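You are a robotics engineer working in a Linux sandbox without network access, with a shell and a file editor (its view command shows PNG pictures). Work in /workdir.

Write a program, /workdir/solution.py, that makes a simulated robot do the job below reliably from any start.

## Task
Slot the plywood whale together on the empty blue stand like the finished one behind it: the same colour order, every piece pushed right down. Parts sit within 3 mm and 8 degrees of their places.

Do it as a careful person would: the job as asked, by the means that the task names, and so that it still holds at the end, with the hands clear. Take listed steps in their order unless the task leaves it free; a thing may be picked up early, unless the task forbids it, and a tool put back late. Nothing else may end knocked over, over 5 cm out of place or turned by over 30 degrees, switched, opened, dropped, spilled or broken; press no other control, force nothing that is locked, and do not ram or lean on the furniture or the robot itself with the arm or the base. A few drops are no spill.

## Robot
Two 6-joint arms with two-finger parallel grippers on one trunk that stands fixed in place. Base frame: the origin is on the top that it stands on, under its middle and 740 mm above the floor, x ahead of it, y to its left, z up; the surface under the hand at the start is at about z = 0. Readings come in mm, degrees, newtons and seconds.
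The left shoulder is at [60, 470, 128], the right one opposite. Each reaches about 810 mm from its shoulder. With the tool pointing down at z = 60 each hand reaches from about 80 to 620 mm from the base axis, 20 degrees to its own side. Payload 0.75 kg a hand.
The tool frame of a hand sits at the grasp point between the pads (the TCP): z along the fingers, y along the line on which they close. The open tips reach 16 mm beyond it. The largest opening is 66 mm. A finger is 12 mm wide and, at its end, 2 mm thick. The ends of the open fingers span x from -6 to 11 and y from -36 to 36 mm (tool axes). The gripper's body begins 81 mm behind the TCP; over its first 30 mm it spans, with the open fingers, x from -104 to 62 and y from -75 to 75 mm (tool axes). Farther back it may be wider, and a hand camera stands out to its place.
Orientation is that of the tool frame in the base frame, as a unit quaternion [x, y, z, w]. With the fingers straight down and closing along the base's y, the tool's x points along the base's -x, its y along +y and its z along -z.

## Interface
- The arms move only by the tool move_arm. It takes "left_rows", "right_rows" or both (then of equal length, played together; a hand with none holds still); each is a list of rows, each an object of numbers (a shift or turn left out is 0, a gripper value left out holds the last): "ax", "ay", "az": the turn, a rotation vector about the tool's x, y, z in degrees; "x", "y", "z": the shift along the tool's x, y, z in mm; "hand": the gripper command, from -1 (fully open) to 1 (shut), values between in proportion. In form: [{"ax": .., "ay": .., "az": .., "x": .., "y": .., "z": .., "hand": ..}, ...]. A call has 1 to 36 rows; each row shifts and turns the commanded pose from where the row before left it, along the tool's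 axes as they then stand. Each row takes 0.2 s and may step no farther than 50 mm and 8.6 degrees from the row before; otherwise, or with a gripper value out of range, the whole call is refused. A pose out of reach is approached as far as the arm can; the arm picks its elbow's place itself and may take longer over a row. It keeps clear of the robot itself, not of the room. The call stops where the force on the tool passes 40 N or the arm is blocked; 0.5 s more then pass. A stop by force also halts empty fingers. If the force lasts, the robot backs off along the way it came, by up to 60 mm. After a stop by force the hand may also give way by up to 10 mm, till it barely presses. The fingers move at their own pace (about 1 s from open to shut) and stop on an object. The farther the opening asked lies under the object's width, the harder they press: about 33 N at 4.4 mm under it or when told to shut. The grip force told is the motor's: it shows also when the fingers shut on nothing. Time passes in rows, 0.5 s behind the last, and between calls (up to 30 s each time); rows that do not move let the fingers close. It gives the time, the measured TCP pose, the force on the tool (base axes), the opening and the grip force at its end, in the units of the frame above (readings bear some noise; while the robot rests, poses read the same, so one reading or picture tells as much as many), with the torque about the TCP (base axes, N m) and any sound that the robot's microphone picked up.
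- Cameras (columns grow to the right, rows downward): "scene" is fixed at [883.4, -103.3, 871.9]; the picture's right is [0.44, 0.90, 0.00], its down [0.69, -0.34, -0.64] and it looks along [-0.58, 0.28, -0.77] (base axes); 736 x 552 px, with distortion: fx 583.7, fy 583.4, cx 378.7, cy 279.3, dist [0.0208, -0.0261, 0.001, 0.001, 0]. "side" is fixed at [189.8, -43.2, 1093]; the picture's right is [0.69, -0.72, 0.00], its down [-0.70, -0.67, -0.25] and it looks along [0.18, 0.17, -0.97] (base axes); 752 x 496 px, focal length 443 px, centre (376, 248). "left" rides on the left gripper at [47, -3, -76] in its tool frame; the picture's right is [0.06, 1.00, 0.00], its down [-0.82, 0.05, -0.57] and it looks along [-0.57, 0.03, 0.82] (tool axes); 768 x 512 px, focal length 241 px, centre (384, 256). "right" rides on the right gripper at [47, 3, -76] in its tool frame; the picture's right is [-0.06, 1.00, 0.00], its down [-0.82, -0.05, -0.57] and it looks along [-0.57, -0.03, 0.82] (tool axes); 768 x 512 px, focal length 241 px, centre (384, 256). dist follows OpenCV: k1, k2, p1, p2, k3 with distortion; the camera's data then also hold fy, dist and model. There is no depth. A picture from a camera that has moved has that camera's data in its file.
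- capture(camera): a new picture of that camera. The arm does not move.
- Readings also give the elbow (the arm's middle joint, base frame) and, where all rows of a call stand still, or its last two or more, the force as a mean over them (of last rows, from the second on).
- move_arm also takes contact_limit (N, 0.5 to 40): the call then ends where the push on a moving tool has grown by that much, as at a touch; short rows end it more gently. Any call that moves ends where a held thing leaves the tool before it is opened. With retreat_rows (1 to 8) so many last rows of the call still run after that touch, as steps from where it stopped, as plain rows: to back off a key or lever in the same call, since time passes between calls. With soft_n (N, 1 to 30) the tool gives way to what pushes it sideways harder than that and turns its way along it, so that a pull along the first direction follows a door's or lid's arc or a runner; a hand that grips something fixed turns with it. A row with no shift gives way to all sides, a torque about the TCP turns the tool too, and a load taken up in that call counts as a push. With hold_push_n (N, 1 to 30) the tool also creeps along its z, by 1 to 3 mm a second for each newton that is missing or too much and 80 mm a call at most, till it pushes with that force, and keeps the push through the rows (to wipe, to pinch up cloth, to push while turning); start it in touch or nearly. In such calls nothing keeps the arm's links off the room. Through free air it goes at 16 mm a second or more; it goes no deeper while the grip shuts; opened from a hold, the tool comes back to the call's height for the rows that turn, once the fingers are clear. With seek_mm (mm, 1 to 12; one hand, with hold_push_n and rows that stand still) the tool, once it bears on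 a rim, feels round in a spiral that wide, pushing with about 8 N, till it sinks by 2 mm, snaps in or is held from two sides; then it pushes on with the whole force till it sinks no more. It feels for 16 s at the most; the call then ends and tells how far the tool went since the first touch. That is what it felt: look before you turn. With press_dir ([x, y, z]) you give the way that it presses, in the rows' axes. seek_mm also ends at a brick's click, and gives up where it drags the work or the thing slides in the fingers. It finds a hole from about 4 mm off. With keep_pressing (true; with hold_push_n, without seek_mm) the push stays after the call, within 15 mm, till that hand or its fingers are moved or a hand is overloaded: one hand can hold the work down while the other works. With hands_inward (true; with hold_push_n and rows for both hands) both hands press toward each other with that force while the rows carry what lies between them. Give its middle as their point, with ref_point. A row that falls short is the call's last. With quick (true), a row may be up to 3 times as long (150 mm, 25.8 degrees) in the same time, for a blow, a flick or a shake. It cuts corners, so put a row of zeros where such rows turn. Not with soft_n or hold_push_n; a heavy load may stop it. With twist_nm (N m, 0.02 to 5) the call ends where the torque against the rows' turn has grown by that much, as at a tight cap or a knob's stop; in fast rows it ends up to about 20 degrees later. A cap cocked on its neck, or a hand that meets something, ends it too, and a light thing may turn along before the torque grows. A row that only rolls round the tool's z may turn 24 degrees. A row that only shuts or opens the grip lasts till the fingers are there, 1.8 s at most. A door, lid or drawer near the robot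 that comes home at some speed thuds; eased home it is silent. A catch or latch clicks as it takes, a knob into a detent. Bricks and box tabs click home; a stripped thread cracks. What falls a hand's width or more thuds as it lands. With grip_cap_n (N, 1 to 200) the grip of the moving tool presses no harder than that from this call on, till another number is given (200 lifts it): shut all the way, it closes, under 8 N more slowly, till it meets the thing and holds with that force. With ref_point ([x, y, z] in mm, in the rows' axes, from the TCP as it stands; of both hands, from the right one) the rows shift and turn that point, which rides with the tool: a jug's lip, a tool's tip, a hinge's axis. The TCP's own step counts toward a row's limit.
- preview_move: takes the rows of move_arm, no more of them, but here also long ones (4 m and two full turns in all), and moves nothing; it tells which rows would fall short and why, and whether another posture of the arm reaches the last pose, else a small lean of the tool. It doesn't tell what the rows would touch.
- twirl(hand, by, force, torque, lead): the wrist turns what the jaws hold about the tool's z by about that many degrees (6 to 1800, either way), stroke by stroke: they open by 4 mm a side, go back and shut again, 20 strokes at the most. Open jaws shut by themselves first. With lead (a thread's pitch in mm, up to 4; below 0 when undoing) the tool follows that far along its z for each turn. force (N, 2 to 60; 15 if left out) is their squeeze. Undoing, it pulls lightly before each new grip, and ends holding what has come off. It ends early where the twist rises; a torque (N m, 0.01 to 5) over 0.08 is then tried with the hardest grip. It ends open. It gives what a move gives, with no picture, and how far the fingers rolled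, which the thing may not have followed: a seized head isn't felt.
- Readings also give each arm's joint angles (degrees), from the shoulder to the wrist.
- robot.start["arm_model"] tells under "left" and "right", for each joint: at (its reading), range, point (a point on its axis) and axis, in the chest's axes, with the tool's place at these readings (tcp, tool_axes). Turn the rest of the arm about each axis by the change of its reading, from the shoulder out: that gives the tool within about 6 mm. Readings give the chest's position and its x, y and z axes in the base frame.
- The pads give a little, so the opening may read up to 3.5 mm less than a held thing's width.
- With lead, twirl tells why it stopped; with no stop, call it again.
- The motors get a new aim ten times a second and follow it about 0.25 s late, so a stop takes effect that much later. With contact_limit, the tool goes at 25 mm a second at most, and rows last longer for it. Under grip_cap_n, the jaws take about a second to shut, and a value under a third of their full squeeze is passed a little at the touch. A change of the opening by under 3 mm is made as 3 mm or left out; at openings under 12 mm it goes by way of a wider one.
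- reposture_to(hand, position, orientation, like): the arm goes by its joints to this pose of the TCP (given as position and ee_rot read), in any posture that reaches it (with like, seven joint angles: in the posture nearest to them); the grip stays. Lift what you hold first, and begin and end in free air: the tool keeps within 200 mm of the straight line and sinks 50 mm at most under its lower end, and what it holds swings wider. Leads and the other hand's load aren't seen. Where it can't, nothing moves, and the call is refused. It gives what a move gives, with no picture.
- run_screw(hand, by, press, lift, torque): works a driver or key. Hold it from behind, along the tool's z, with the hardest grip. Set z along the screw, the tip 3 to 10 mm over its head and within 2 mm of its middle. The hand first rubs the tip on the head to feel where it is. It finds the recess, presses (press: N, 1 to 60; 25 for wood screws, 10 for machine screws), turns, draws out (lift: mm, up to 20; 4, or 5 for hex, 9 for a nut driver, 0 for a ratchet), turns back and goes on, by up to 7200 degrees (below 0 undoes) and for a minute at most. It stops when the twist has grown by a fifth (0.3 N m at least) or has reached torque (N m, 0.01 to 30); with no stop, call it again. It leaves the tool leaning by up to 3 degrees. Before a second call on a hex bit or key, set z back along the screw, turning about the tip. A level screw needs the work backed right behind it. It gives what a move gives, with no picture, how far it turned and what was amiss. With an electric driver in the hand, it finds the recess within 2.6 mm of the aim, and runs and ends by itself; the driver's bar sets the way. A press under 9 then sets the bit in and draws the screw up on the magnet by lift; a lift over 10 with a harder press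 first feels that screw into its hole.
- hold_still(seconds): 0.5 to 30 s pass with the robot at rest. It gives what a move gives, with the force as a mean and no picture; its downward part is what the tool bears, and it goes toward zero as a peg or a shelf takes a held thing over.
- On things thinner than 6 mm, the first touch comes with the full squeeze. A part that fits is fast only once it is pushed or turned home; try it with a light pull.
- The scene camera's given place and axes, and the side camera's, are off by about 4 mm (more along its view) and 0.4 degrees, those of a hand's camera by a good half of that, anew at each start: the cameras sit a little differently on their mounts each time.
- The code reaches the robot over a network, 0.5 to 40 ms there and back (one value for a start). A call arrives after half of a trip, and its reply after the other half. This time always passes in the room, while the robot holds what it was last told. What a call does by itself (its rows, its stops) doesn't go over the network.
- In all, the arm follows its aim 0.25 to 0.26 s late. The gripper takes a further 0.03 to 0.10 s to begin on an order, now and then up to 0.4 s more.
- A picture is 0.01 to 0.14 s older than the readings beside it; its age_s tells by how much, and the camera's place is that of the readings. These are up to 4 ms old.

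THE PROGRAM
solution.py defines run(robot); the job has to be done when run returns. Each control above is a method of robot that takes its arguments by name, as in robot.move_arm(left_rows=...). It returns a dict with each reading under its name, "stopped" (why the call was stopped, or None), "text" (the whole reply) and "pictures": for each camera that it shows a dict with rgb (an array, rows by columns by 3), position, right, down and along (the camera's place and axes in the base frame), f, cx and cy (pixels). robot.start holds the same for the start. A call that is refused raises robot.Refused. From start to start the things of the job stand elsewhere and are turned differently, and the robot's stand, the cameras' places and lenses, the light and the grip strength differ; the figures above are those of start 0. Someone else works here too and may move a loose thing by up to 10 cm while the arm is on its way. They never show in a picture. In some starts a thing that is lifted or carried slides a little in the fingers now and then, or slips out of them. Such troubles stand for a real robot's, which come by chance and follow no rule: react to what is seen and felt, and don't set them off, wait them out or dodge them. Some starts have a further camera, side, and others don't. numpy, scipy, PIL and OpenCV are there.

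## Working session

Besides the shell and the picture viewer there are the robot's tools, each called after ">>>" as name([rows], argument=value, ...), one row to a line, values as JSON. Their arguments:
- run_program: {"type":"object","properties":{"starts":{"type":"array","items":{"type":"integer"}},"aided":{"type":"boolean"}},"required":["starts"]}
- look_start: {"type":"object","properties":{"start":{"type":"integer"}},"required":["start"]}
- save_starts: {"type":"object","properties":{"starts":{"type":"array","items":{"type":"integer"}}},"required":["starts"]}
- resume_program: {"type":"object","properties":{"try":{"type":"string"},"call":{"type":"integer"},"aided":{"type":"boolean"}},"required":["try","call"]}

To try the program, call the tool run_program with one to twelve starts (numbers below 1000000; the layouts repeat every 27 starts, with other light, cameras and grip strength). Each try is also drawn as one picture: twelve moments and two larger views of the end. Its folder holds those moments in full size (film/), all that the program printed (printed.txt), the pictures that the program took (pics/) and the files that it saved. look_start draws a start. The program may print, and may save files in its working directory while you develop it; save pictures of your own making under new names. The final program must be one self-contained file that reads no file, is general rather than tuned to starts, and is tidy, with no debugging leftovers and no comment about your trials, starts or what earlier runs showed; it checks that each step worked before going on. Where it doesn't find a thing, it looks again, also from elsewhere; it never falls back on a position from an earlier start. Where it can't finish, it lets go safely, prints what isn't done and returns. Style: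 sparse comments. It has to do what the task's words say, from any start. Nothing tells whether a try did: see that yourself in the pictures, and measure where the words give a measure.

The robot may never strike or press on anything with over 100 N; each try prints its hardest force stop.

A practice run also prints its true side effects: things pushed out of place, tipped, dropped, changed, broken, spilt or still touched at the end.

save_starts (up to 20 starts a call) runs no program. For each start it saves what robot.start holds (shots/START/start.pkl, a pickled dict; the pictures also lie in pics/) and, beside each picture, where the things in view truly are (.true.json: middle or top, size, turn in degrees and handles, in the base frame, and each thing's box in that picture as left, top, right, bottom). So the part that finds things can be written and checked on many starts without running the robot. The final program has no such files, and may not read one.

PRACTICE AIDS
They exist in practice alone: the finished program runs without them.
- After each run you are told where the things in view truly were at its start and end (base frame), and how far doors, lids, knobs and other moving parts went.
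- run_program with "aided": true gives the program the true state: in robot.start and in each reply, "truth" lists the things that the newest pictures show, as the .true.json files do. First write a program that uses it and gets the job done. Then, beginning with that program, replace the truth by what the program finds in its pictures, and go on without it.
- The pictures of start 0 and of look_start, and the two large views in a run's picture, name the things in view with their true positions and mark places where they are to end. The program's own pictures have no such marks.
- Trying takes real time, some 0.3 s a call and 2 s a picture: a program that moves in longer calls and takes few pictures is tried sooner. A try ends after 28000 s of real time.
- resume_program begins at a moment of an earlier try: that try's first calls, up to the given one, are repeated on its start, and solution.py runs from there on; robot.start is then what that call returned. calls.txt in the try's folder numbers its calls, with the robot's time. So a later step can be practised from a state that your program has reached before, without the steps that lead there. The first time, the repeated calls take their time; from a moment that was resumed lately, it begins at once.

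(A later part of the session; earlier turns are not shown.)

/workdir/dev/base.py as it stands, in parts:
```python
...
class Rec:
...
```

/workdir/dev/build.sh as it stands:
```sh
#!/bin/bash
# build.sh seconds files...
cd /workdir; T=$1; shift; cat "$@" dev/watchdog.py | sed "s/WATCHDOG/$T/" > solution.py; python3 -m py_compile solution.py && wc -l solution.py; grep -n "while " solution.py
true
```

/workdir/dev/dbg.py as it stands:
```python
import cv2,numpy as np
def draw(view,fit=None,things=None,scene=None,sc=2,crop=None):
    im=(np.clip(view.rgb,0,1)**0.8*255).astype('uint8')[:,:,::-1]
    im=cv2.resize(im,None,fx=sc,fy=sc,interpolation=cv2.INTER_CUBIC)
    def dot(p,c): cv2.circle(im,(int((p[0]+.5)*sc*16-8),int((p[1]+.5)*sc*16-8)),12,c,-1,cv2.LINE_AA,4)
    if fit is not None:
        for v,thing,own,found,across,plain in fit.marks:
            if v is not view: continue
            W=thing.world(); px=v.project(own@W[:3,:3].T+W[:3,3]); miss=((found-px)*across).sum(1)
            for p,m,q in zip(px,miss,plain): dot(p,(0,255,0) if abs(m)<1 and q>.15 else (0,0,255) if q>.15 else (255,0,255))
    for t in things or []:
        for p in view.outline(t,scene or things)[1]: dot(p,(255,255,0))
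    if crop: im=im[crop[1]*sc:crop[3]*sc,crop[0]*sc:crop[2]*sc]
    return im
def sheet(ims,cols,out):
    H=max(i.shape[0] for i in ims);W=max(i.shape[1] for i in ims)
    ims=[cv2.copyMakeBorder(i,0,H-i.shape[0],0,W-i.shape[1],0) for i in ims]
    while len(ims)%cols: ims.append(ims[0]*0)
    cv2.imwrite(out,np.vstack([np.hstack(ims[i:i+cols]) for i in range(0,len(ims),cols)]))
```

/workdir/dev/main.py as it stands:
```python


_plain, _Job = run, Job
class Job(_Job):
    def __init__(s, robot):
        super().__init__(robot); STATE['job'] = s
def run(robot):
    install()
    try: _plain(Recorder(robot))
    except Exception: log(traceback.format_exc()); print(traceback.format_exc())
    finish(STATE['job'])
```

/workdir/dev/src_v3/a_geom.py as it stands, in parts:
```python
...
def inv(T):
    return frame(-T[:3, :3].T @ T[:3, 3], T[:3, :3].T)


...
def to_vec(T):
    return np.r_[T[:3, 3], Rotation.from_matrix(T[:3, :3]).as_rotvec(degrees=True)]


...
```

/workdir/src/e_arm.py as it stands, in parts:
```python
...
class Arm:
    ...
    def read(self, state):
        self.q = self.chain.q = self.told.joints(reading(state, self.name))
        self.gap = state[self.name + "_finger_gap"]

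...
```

View /workdir/dev/a.png

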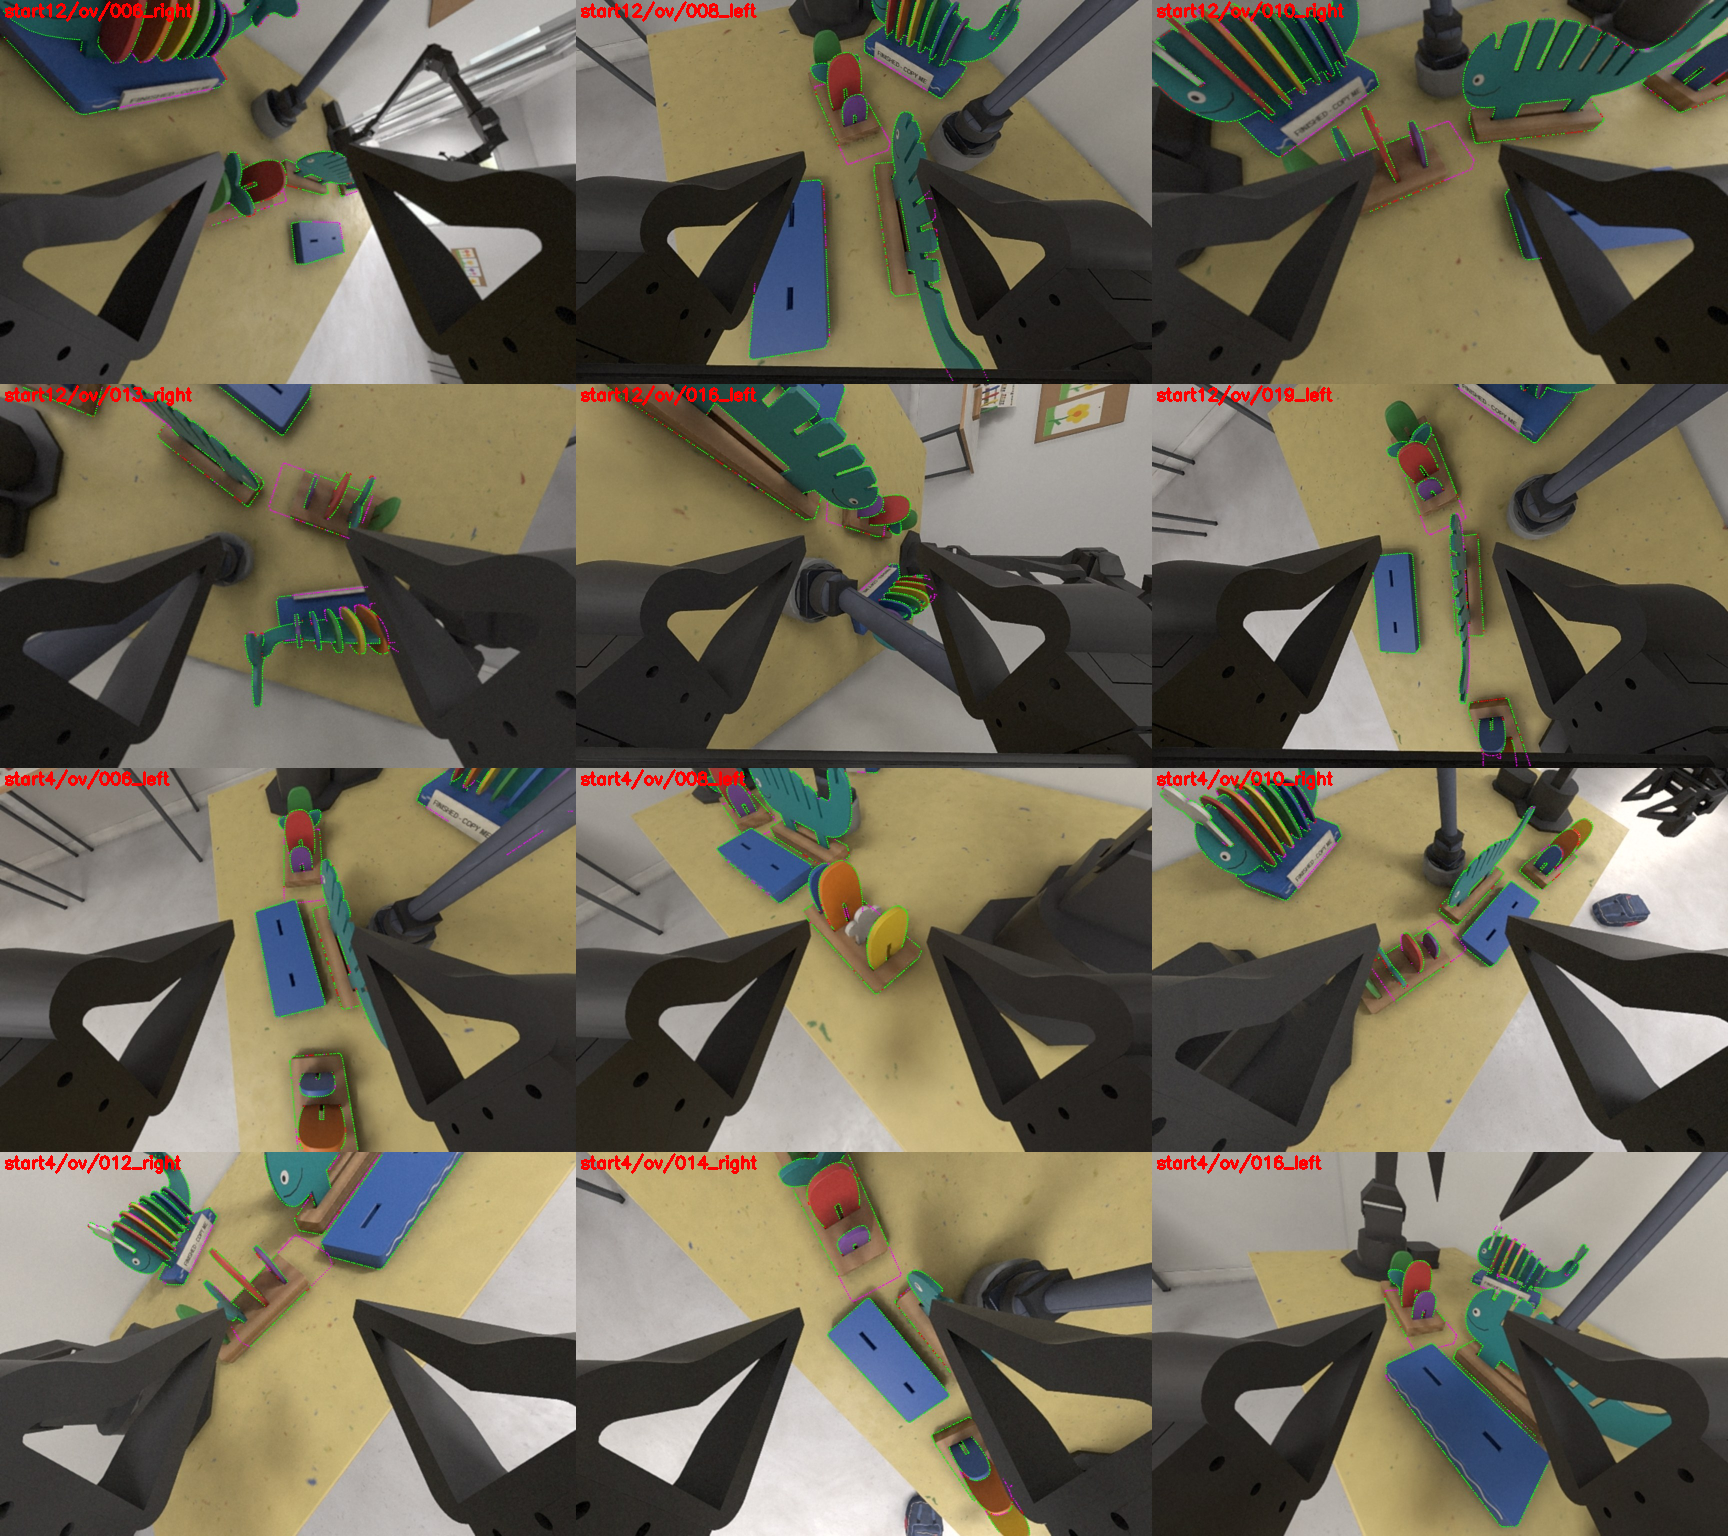

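```bash
cd /workdir; cat > dev/d2.py <<'E'
exec(open('dev/base.py').read())
for run in sys.argv[1:]:
    r=Rec(run); last=None; out=[]
    for call,cams,C,W,A,part in r.shots:
        if 'stand' in W and part!='.':
            T=W['stand']
            if last is not None:
                d=to_vec(inv(last)@T)
                if np.linalg.norm(d[:2])>1.0 or abs(d[5])>0.6: out.append('%d %s %s'%(call,part[:3],d[[0,1,5]].round(1)))
            last=T
    print(run,out)
E
python3 dev/d2.py 012_start2 012_start1 012_start7 012_start13 011_start17; awk '/fit tail/,/inspect/' runs/012_start2/log.txt | grep -E 'off|push|free' | cut -c1-190 | tail -42 | head -24;  awk '/inspect/,/park/' runs/012_start2/log.txt | cut -c1-150
```

```text
012_start2 ['246 ora [-0.3  2.3  0.2]', '413 tai [ 0.5 -6.7  0.5]', '415 tai [ 1.  -0.2  0.1]']
012_start1 ['127 blu [-0.3 -1.2  0.1]', '380 tai [-1.7 -1.6  0.1]']
012_start7 ['386 tai [ 0.   2.5 -0.1]']
012_start13 ['108 pur [ 0.2 -2.6  0.1]', '115 blu [-0.   2.4  0.6]', '124 blu [ 0.1 -1.  -0.6]', '375 tai [-1.  -1.8  0. ]', '381 tai [0.4 1.3 0. ]']
011_start17 ['111 pur [-0.6 -0.9  0.2]', '120 pur [ 3.9 -2.3  0.1]', '143 blu [ 0.3  1.2 -0.2]', '353 red [-0.1 -2.3 -0. ]', '394 spo [-0.4  3.6  0.1]', '426 spo [-0.4 -3.2 -0.1]', '453 tai [-0.2  1.2 -0.1]']
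368      > r 2 free miss [-0.7 -0.1  0.6] [ 0.19 -0.09 -0.01 -0.34 -0.02  0.3 ] gap 21.8 F [-0.  0. -1.] q [ 73 -14 100  14  42 -34]
371     > l 6 free miss [ 0.5 -0.5 -0.6] [ 0.01  0.2  -0.18 -0.14  0.18 -0.03] gap 21.3 F [-1. -1. -2.] q [81 -8 87 -8 51 -5]
372     > r 31 free miss [-0.7  0.3 -1.2] [ 0.    0.15 -0.08  0.25 -0.    0.09] gap 5.1 F [-1.  3.  0.] q [101   2 100 -50  90 111]
374      > l 25 free miss [ 1.2 -0.4  2.8] [-0.07 -0.09 -0.5  -0.44  0.13  0.45] gap 66.0 F [ 1. -3.  0.] q [57 21 92 74 59  0]
376          tail off [ 3.71 -0.35 55.9  -0.95 -2.71  0.08] sd [0.3 0.2 0.2 0.2 0.3 0.2] sup 0.87/283 in right hand [ 0.7  0.   1.7  0.6 -3.1 -0.4] lean -1.0
377     > r 4 free miss [-0.6 -0.3  0.4] [ 0.2  -0.06  0.11 -0.2   0.1   0.17] gap 5.1 F [ 1. -2. -2.] q [100   2 102 -48  87 112]
379          tail off [-0.18 -0.67 42.85 -0.08 -0.02 -0.1 ] sd [0.3 0.2 0.2 0.2 0.3 0.2] sup 0.91/270 in right hand [ 0.6  0.   1.2  0.7 -2.8 -0.6] lean -1.0
380     > r 2 free miss [ 0.8 -1.2  0.5] [-0.08 -0.12  0.1  -0.04  0.17  0.03] gap 5.1 F [ 1. -1. -2.] q [100   2 103 -48  86 113]
381     > r 2 free miss [-0.2 -0.5  0. ] [ 0.01 -0.03  0.01  0.09  0.1  -0.13] gap 5.1 F [ 1. -3. -3.] q [100   2 103 -48  86 112]
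382     > r 5 push miss [0.2 0.4 0.2] [-0.03 -0.02 -0.02 -0.05 -0.1  -0.11] gap 5.1 F [ 0.  2. -0.] q [100   3 104 -48  85 114]
383          tail off [ 0.38  0.24 29.55 -0.28 -0.37 -0.02] sd [0.4 0.6 0.4 0.5 0.4 0.6] sup 0.86/135 in right hand [ 0.3  0.   1.5  0.8 -3.2 -0.8] lean -1.0
384     > r 3 push miss [-0.3  0.1 -0.6] [-0.03 -0.03  0.03  0.18 -0.15 -0.2 ] gap 5.1 F [ 0. -1. -2.] q [100   2 105 -48  84 114]
386          tail off [-0.74 -0.35 23.59 -0.14  0.47  0.04] sd [0.3 0.2 0.2 0.2 0.3 0.2] sup 0.88/254 in right hand [ 0.7  0.1  0.8  0.8 -2.9 -0.8] lean -0.9
387     > r 6 push miss [-0.2 -0.3  0.6] [-0.06 -0.29  0.09  0.23 -0.22 -0.46] gap 5.1 F [-1.  1. -1.] q [100   3 107 -48  82 116]
388          tail off [-0.16 -0.76 11.27 -0.46  0.04  0.17] sd [0.4 0.6 0.4 0.5 0.4 0.6] sup 0.77/124 in right hand [ 1.   0.   1.2  1.1 -3.3 -1.1] lean -0.7
389     > r 7 push miss [1.2 0.6 5.1] [ 0.03 -0.25 -0.44 -0.52  0.57 -0.58] gap 5.1 F [-1.  1.  7.] q [100   4 108 -49  80 118]
390          tail off [ 0.29 -0.54  1.8  -0.89 -0.81  0.33] sd [0.4 0.6 0.4 0.5 0.4 0.7] sup 0.84/126 in right hand [ 0.7 -0.   1.1  1.5 -3.  -1.7] lean -1.3
391     > r 5 push miss [ 2.6 -0.7  8.9] [-0.07 -0.88 -0.32 -0.73  0.71 -0.81] gap 5.1 F [-2. -0. 10.] q [100   3 109 -49  79 119]
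392          tail off [ 0.06 -0.66  1.52 -0.84  0.42  0.55] sd [0.4 0.6 0.4 0.6 0.4 0.7] sup 0.86/128 in right hand [ 0.8 -0.1  1.2  2.  -1.  -2.5] lean -2.1
393     > r 6 push miss [ 3.3 -0.2 13.5] [ 0.11 -1.24 -0.43 -1.45  1.1  -1.36] gap 5.3 F [-1. -3. 16.] q [100   3 111 -52  79 121]
394          tail off [-0.6  -0.82  1.37 -0.66  2.73  0.87] sd [0.3 0.6 0.4 0.6 0.4 0.8] sup 0.83/122 in right hand [ 1.  -0.2  0.7  2.6  3.3 -3. ] lean -2.3
395    > r 11 push miss [-1.9 -1.7 -7.3] [-0.01  0.64  0.3   0.95  0.24 -1.91] gap 6.4 F [-1.  0. -7.] q [100   0 104 -50  86 111]
396     > r 4 free miss [-1.3 -1.4 -3.1] [ 0.01  0.07  0.23  0.65  0.02 -2.3 ] gap 6.8 F [-1.  2. -3.] q [101   0 104 -52  87 113]
397      > l 19 free miss [-0.8 -0.2  0.6] [ 0.07 -0.09  0.17  0.39 -0.08 -0.24] gap 66.0 F [ 3. -5.  1.] q [59 20 94 76 55 71]
420  inspect
421    > l 19 free miss [ 1.1 -0.5 -0.9] [-0.04  0.21 -0.12  0.07 -0.09 -0.24] gap 66.0 F [ 5. -3. -2.] q [ 36  15 112  81  79  95]
421   grip 66.0
422    gap 66.0 0.1
424    > r 41 free miss [-0.   0.4  0.9] [ 0.02 -0.01 -0.08  0.13  0.04 -0.16] gap 66.0 F [-3.  0. -1.] q [ 40  33  79  62  96 108]
426    look le ri 0.4s chi 22 sta 0.85/1871
426         tail off [-0.28 -0.54  0.92  0.81 -1.51  0.28] sd [0.3 0.3 0.5 0.7 0.5 0.7] sup 0.86/148 in body  lean -0.3
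426         body [-0.18  0.    0.2  -0.35 -0.    0.08] 0.87/517
426         red rib [ 0.12  0.05 -0.06  0.06  0.08  0.72] 0.90/156
426         orange rib [-0.12  0.27  0.5   0.19  0.05 -0.83] 0.71/153
426         yellow rib [ 0.41 -0.41  0.03 -0.12 -0.35 -0.54] 0.70/142
426         green rib [ 0.11  0.14 -0.43 -0.03  0.19 -0.27] 0.77/135
426         blue rib [ 0.06  0.05  0.27 -0.2  -0.21 -0.13] 0.89/115
426         purple rib [-0.05  0.19  0.02 -0.04 -0.27 -0.05] 0.96/117
426         spout [ 0.34 -0.2   0.13  0.17  1.53  0.02] 0.69/153
426         tail [-0.28 -0.54  0.92  0.81 -1.51  0.28] 0.86/148
426  park left
```

```bash
cd /workdir; python3 - <<'E'
import cv2,numpy as np
a=cv2.imread('runs/012_start2/film.png')[600:,:640]; a=cv2.resize(a[140:330,170:480],None,fx=3,fy=3,interpolation=cv2.INTER_CUBIC)
b=cv2.imread('start0/pics/000_side.png'); b=cv2.resize(b,(930,int(930*b.shape[0]/b.shape[1])),interpolation=cv2.INTER_CUBIC)
cv2.imwrite('dev/a.png',np.vstack([a,b]))
E
awk '/fit tail/,/inspect/' runs/012_start2/log.txt | grep -E 'off|push|free|sweep' | cut -c1-190 | tail -18; cat shots/0/pics/000_scene.true.json | head -c 700
```

```text
406      sweep body teal (125, 125) 0.10 [-4.  4.  0.  0.  0.  0.] 0.5s
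406      sweep tail teal (18, 18) 0.72 [ 1.  0. -3. -0. -3.  0.] 0.0s
406          tail off [-1.77  0.03 31.2   0.09 -1.46  0.57] sd [0.6 0.5 0.6 0.5 0.5 0.6] sup 0.65/171 in right hand [ 1.8  0.2  1.2  3.7  2.7 -3.4] lean -3.6
407     > r 3 push miss [ 1.1 -0.7 -0.1] [-0.12  0.    0.08 -0.1   0.09  0.23] gap 5.1 F [ 1. -3. -3.] q [100   1 109 -52  81 120]
409      sweep body teal (125, 125) 0.11 [-13.  23.   1.  -0.  -0.   6.] 0.8s
409          tail off [ 2.05  0.52 24.82  2.   -1.05 -0.08] sd [0.4 0.2 0.5 0.3 0.4 0.3] sup 0.76/294 in right hand [ 1.1  0.1  0.5  2.3  1.7 -2.1] lean -3.5
410     > r 6 push miss [ 1.1 -0.7  0.1] [-0.15  0.06 -0.05  0.    0.22 -0.05] gap 5.1 F [-1.  0. -1.] q [100   3 109 -51  80 119]
411      sweep body teal (125, 125) 0.11 [12.  9.  1.  0.  0. -6.] 0.5s
411          tail off [-0.22 -1.07 11.36 -0.28 -0.99 -0.04] sd [0.5 0.4 0.6 0.4 0.5 0.5] sup 0.85/123 in right hand [ 1.1  0.1  0.5  2.3  1.6 -2.2] lean -4.3
412     > r 7 push miss [2.4 0.7 6.5] [-0.17 -0.4  -0.55 -0.51  0.55 -0.7 ] gap 5.3 F [-1. -5.  6.] q [ 99   3 110 -51  78 120]
413      sweep body teal (125, 125) 0.13 [-4.  4.  0.  0.  0. -3.] 0.5s
413          tail off [-0.84 -0.8   1.2   0.28  3.24  0.46] sd [0.4 0.4 0.5 0.4 0.4 0.5] sup 0.91/111 in right hand [ 1.1  0.1  0.7  2.   2.8 -2.7] lean -1.7
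414     > r 5 push miss [1.  0.8 8.7] [ 0.2  -0.58 -0.51 -0.91  0.84 -0.94] gap 5.3 F [-3. -1.  9.] q [101   5 110 -55  80 123]
415          tail off [ 0.19 -0.76  0.8  -0.03  0.16  0.31] sd [0.4 0.4 0.5 0.4 0.4 0.5] sup 0.85/113 in right hand [ 1.   0.   0.4  2.4  4.1 -2.7] lean -1.9
416     > r 1 push miss [0.2 0.  1.7] [-0.04 -0.08 -0.25  0.07  0.26  0.16] gap 5.1 F [ 0. -3. -1.] q [101   5 110 -55  81 123]
418     > r 6 free miss [0.  1.9 1.9] [ 0.06  0.08 -0.34 -0.36  0.01  0.66] gap 14.1 F [-3.  6.  1.] q [105   4 106 -54  87 123]
420      sweep body teal (125, 125) 0.20 [ 0.  0.  0.  0.  0. -3.] 0.8s
420          tail off [-0.48 -0.37  1.25  0.21 -2.99 -0.07] sd [0.3 0.2 0.3 0.2 0.4 0.2] sup 0.70/293 in body  lean -1.5
{"time_s": 0.0, "things": [{"name": "blue whale stand", "centre": [260.0, 80.0, 12.0], "size": [220.0, 90.0, 24.0], "yaw": 89.0, "tilt": 0, "foot_top_z": [0.0, 24.0], "box": [256, 270, 385, 353]}, {"name": "whale body", "centre": [137.0, 146.0, 78.0], "size": [278.0, 6.0, 139.0], "yaw": 71.0, "tilt": 0, "foot_top_z": [8.0, 147.0], "box": [269, 198, 399, 255]}, {"name": "red whale rib", "centre": [351.0, -196.0, 61.0], "size": [6.0, 58.0, 106.0], "yaw": 56.0, "tilt": 0, "foot_top_z": [8.0, 114.0], "box": [162, 369, 191, 423]}, {"name": "orange whale rib", "centre": [292.0, 304.0, 60.0], "size": [6.0, 58.0, 104.0], "yaw": 59.0, "tilt": 0, "foot_top_z": [8.0, 113.0], "box": [435, 240, 442, 289]
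```

View /workdir/dev/a.png

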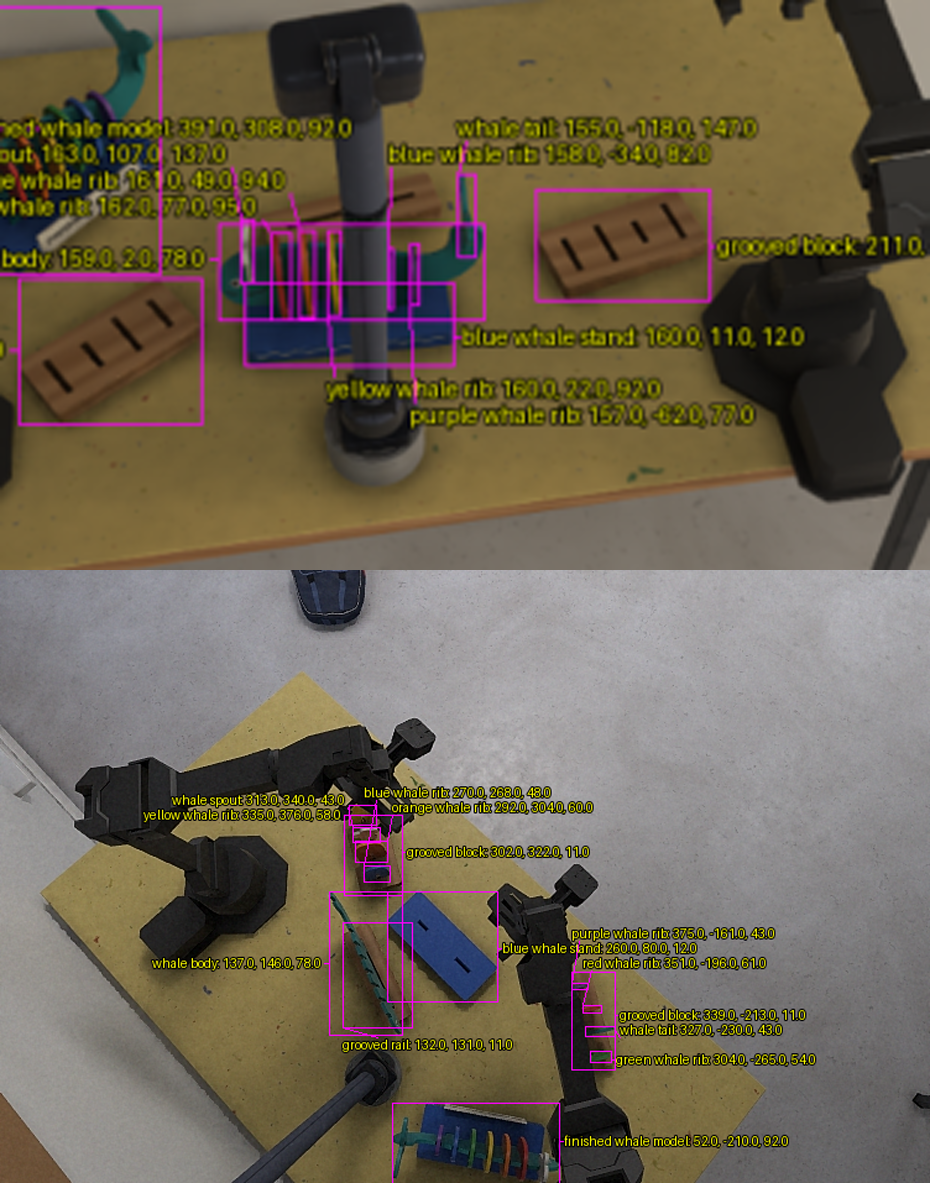

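```bash
cd /workdir; ls; ls src dev; wc -l src/*.py; cat dev/mk.sh
```

```text
__pycache__
dev
pics
runs
shots
solution.py
src
start0
dev:
a.png
b.png
ba.py
base.py
bodyP.npy
build.sh
c.png
c1.py
c2.py
c3.py
colstat.py
d1.py
d2.py
dbg.py
exp1.py
exp2.py
exp3.py
exp4.py
exp5.py
f1.py
k1.py
k2.py
k3.py
k4.py
k_008_start17.pkl
k_008_start22.pkl
k_008_start3.pkl
lib0.py
lib1.py
m.py
main.py
mast.py
mk.sh
mock.py
mock0.py
mont.py
s1.py
s2.py
s3.py
s4.py
s5.py
sheet.py
src_old
src_v2
src_v3
sum.py
t1.py
t2.py
t3.py
t4.py
t5.py
tab.py
trace.py
v1.py
v2.py
v3.py
v4.py
v5.py
v6.py
watchdog.py
zoom.py

src:
a_geom.py
b_shape.py
c_kit.py
d_vision.py
e_arm.py
f_plan.py
g_cell.py
h_survey.py
i_job.py
   54 src/a_geom.py
  111 src/b_shape.py
   64 src/c_kit.py
  376 src/d_vision.py
  332 src/e_arm.py
   96 src/f_plan.py
  133 src/g_cell.py
  213 src/h_survey.py
  264 src/i_job.py
 1643 total
#!/bin/bash
cd /workdir; dev/build.sh ${1:-3000} src/[a-i]_*.py dev/trace.py dev/main.py
```

```bash
cd /workdir; cat src/a_geom.py src/b_shape.py src/c_kit.py
```

```text
import itertools
from collections import namedtuple

import cv2
import numpy as np
from scipy import ndimage
from scipy.optimize import linear_sum_assignment
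from scipy.spatial.distance import cdist
from scipy.spatial.transform import Rotation


# ---------------------------------------------------------------- frames

def frame(p=(0, 0, 0), R=np.eye(3)):
    T = np.eye(4)
    T[:3, :3], T[:3, 3] = R, p
    return T


def shift(x=0.0, y=0.0, z=0.0):
    return frame((x, y, z))


def turn(axis, degrees):
    return frame(R=Rotation.from_euler(axis, degrees, degrees=True).as_matrix())


def inv(T):
    return frame(-T[:3, :3].T @ T[:3, 3], T[:3, :3].T)


def apply(T, points):
    return np.asarray(points, float) @ T[:3, :3].T + T[:3, 3]


def from_vec(v):
    """Six numbers (a shift in mm, a rotation vector in degrees) as a frame."""
    return frame(v[:3], Rotation.from_rotvec(v[3:], degrees=True).as_matrix())


def to_vec(T):
    return np.r_[T[:3, 3], Rotation.from_matrix(T[:3, :3]).as_rotvec(degrees=True)]


def heading(T):
    return np.degrees(np.arctan2(T[1, 0], T[0, 0]))


def on_table(x, y, yaw):
    return shift(x, y) @ turn("z", yaw)


def unit(v):
    return v / np.maximum(np.linalg.norm(v, axis=-1, keepdims=True), 1e-9)


# ---------------------------------------------------------------- shapes

class Shape:
    """An extruded outline: an upright plate (x, z) or a slab that lies flat (x, y)."""
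    CELL, RIM = 0.5, 12.0

    def __init__(self, outline, thick, upright=True, bevel=0.3):
        poly = np.array(outline, float)
        if cv2.contourArea(poly.astype(np.float32), oriented=True) < 0:
            poly = poly[::-1]
        self.poly, self.half, self.bevel, self.upright = poly, thick / 2, bevel, upright
        self.place = turn("x", 90) if upright else shift(z=thick / 2)
        sides = np.roll(poly, -1, 0) - poly
        self.side_normal = unit(sides[:, ::-1] * [1, -1])
        before = np.roll(sides, 1, 0)
        self.convex = before[:, 0] * sides[:, 1] - before[:, 1] * sides[:, 0] > 0
        ends = np.cumsum(np.linalg.norm(sides, axis=1))
        along = np.arange(0.6, ends[-1], 1.25)
        k = np.searchsorted(ends, along)
        self.rim = poly[k] + sides[k] - unit(sides[k]) * (ends[k] - along)[:, None]
        self.rim_normal = self.side_normal[k]
        self.low, self.high = poly.min(0), poly.max(0)
        self.middle = apply(self.place, np.r_[(self.low + self.high) / 2, 0])
        self.radius = np.linalg.norm(np.r_[self.high - self.low, thick]) / 2
        size = np.ceil((self.high - self.low + 2 * self.RIM) / self.CELL).astype(int)
        mask = np.zeros(size[::-1], np.uint8)
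        cv2.fillPoly(mask, [np.round(self.cells(poly) * 16).astype(np.int32)], 1, shift=4)
        self.field = (ndimage.distance_transform_edt(mask == 0) - ndimage.distance_transform_edt(mask)) * self.CELL
        pitch, margin = np.sqrt((mask.sum() * self.CELL ** 2) / 50).round(), 1.5 + 1.2 * self.half
        around = (self.rim + margin * self.rim_normal)[::int(pitch)]
        self.within = np.vstack([self.in_space(self.inner_points(pitch, 1.5), w) for w in ([0] if upright else [-self.half, self.half])])
        self.around = self.in_space((around[self.outside(around) > 0.8 * margin] / 2).round() * 2)

    def in_space(self, uv, w=0.0):
        return apply(self.place, np.c_[uv, np.full(len(uv), w)])

    def cells(self, uv):
        return (uv - self.low + self.RIM) / self.CELL

    def outside(self, uv):
        """Signed distance from the outline."""
        c = self.cells(uv)
        k = np.clip(np.round(c), 0, np.array(self.field.shape[::-1]) - 1).astype(int)
        return self.field[k[..., 1], k[..., 0]] + np.linalg.norm(np.maximum(abs(c - k) - 0.5, 0), axis=-1) * self.CELL

    def distance(self, points):
        p = apply(inv(self.place), points)
        d = np.stack([self.outside(p[..., :2]), abs(p[..., 2]) - self.half], -1)
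        return np.linalg.norm(np.maximum(d, 0), axis=-1) + np.minimum(d.max(-1), 0)

    def inner_points(self, pitch, margin):
        nx, ny = (self.high - self.low) // pitch / 2
        grid = np.mgrid[-nx:nx + 0.5, -ny:ny + 0.5].reshape(2, -1).T * pitch + (self.low + self.high) / 2
        return grid[self.outside(grid) < -margin]

    def balls(self, T):
        """Balls that fill a plate which lies at T."""
        spots = np.vstack([(self.rim - self.half * self.rim_normal)[::5], self.inner_points(14, 6)])
        return np.c_[apply(T, self.in_space(spots)), np.full(len(spots), self.half)]

    def contour(self, eye):
        """Points of the silhouette seen from eye, with the surface normals there."""
        eye = apply(inv(self.place), eye)
        facing = ((eye[:2] - self.rim) * self.rim_normal).sum(1) > 0
        points, tangents, outward = [], [], []
        for s in (-1, 1):
            k = facing != (s * eye[2] > self.half)
            n, one = self.rim_normal[k], np.ones((k.sum(), 1))
            points.append(np.hstack([self.rim[k] - self.bevel * n, one * s * (self.half - self.bevel)]))
            tangents.append(np.hstack([n[:, ::-1] * [-1, 1], 0 * one]))
            outward.append(np.hstack([n, s * one]))
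        facing = ((eye[:2] - self.poly) * self.side_normal).sum(1) > 0
        k = self.convex & (facing != np.roll(facing, 1))
        n, one = unit(self.side_normal + np.roll(self.side_normal, 1, 0))[k], np.ones((k.sum(), 1))
        for w in np.linspace(-1, 1, int(self.half * 1.4)) * (self.half - 1.2 - self.bevel):
            points.append(np.hstack([self.poly[k] - self.bevel * n, w * one]))
            tangents.append(one * [0, 0, 1])
            outward.append(np.hstack([n, 0 * one]))
        points, tangents, outward = map(np.vstack, (points, tangents, outward))
        normals = unit(np.cross(tangents, points - eye))
        normals *= np.sign((normals * outward).sum(1))[:, None]
        R = self.place[:3, :3]
        return apply(self.place, points + self.bevel * normals), normals @ R.T

    def hit(self, eye, points):
        """Where the rays from eye through the points first enter the shape (1: at the point)."""
        back = inv(self.place)
        eye = apply(back, eye)
        rays = apply(back, points) - eye
        with np.errstate(divide="ignore", invalid="ignore"):
            a, b = (np.r_[self.low, -self.half] - eye) / rays, (np.r_[self.high, self.half] - eye) / rays
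        t, end = np.maximum(np.minimum(a, b).max(1), 0), np.maximum(a, b).min(1)
        found = np.full(len(rays), np.inf)
        speed = np.linalg.norm(rays[:, :2], axis=1) + 1e-6
        live = np.flatnonzero(t <= end)
        for _ in range(40):
            if not len(live):
                break
            d = self.outside(eye[:2] + rays[live, :2] * t[live, None])
            found[live[d < 0]] = t[live[d < 0]]
            t[live] += np.maximum(d, 0.7) / speed[live]
            live = live[(d >= 0) & (t[live] <= end[live])]
        return found


def rounded_box(length, width, radius):
    arc = np.radians(np.linspace(0, 90, 5))
    corner = np.c_[length / 2 - radius + radius * np.cos(arc), width / 2 - radius + radius * np.sin(arc)]
    return np.vstack([corner, corner[::-1] * [-1, 1], -corner, corner[::-1] * [1, -1]])


# ---------------------------------------------------------------- the kit (mm)

PLY = 6.0
GROOVES = [shift(x, 0, 8) @ turn("z", -90) for x in (-63, -21, 21, 63)]
IN_RAIL, ON_STAND, STAND_TOP = shift(z=8), shift(-6.6, 0, 8), 24.0
# from the head: place along the back, slot bottom, the back's height on the head's and on the tail's side
SLOTS = [(-89.1, 111.8, 126.7, 130.9), (-59.3, 85.9, 133.6, 133.9), (-31.4, 84.7, 132.9, 131.4), (-3.5, 82.7, 128.3, 125.5),
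         (24.4, 78.7, 120.5, 116.8), (52.3, 72.6, 110.3, 105.7), (80.3, 67.6, 98.8, 95.5), (135.8, 120.7, 138.8, 136.8)]
RIB_SIZES = {"red": (58, 106), "orange": (57.6, 104.5), "yellow": (55.6, 99.3), "green": (52.7, 91.2), "blue": (48.6, 81), "purple": (43.9, 70)}
TABS = [(-69.2, -33.7), (46.9, 70.2)]


def back_slot(x, bottom, left, right):
    lip = min(left, right)
    side = np.array([(5.5, lip), (3.45, lip - 4.9), (3.45, bottom)])
    return [(x + 5.5, right + 0.01), *(side + [x, 0]), *(side[::-1] * [-1, 1] + [x, 0]), (x - 5.5, left + 0.01)]


def body_outline():
    line = [(-122.2, 75.8), (-120.1, 64.4), (-115.4, 54.3), (-108, 46.2), (-99, 41.8), (-85.5, 39.3)]
    for a, b in TABS:
        line += [(a, 38.4), (a, 1.2), (a + 1, 0.2), (b - 1, 0.2), (b, 1.2), (b, 38.8)]
    line += [(85.6, 41.2), (100.4, 44.5), (115.6, 50.3), (129.4, 58.7), (140.7, 70), (148.2, 84), (152.4, 99.6),
             (154.4, 114.3), (153.1, 126.3), (147.7, 134.2), *back_slot(*SLOTS[-1]), (122.8, 134.5), (119, 127.7),
             (118.4, 117.4), (116.8, 106.9), (112, 100.4), (104.6, 95.8), (95.8, 94.5)]
    for slot in SLOTS[-2::-1]:
        line += back_slot(*slot)
    return line + [(-100.3, 123.6), (-110.3, 115.9), (-117.6, 105.3), (-121.7, 90.4)]


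def slotted(half, depth):
    """A symmetric piece from the right half of its outline, with a slot up from its foot."""
    half = np.vstack([[(3.3, depth), (3.3, 5), (5.5, 0)], half])
    return np.vstack([half, half[half[:, 0] > 0][::-1] * [-1, 1]])


def arc(x, z, radius, first, last, count):
    angle = np.radians(np.linspace(first, last, count))
    return (radius * np.c_[np.cos(angle), np.sin(angle)] + [x, z]).round(2)


def rib_outline(width, height, power=2.62, cut=0.82):
    circle = arc(0, 0, 1000, -np.degrees(np.arcsin(cut ** (power / 2))), 90, 26) / 1000
    oval = np.sign(circle) * abs(circle) ** (2 / power)
    return slotted((oval + [0, cut]) * [width / 2, height / (1 + cut)], height / 2 - 1)


def in_slot(slot, depth):
    return shift(slot[0], 0, slot[1] - depth) @ turn("z", 90)


DEPTHS = [18.2, *(height / 2 - 1 for _, height in RIB_SIZES.values()), 18.2]
SPOUT = slotted([(14, 0), (15, 1), (15, 40.5), *arc(17, 50.5, 10, -85, 112, 12), (11, 59), *arc(0, 60, 11, 15, 90, 6)], DEPTHS[0])
TAIL = slotted([(15.5, 0), (17.2, 3), (17, 16), (17.6, 27), (19, 31.8), (21.3, 35.5), (26.9, 40.6), (34, 45.5), (37.6, 49), (40.2, 53.1),
                (42.4, 57.5), (43.4, 62), (43.3, 65.3), (42.3, 68), (40, 69.9), (37.2, 70.8), (28.2, 70.9), (19.2, 69.2), (14.8, 67.5),
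                (10.8, 65), (5, 59.3), (2.6, 57.2), (0, 56.5)], DEPTHS[-1])

BODY = Shape(body_outline(), PLY)
PIECES = [Shape(line, PLY) for line in [SPOUT, *(rib_outline(*size) for size in RIB_SIZES.values()), TAIL]]
STAND = Shape(rounded_box(220, 90, 6), STAND_TOP, False, 0.8)
RAIL = Shape(rounded_box(200, 56, 4), 22, False, 2)
BLOCK = Shape(rounded_box(176, 84, 4), 22, False, 2)
```

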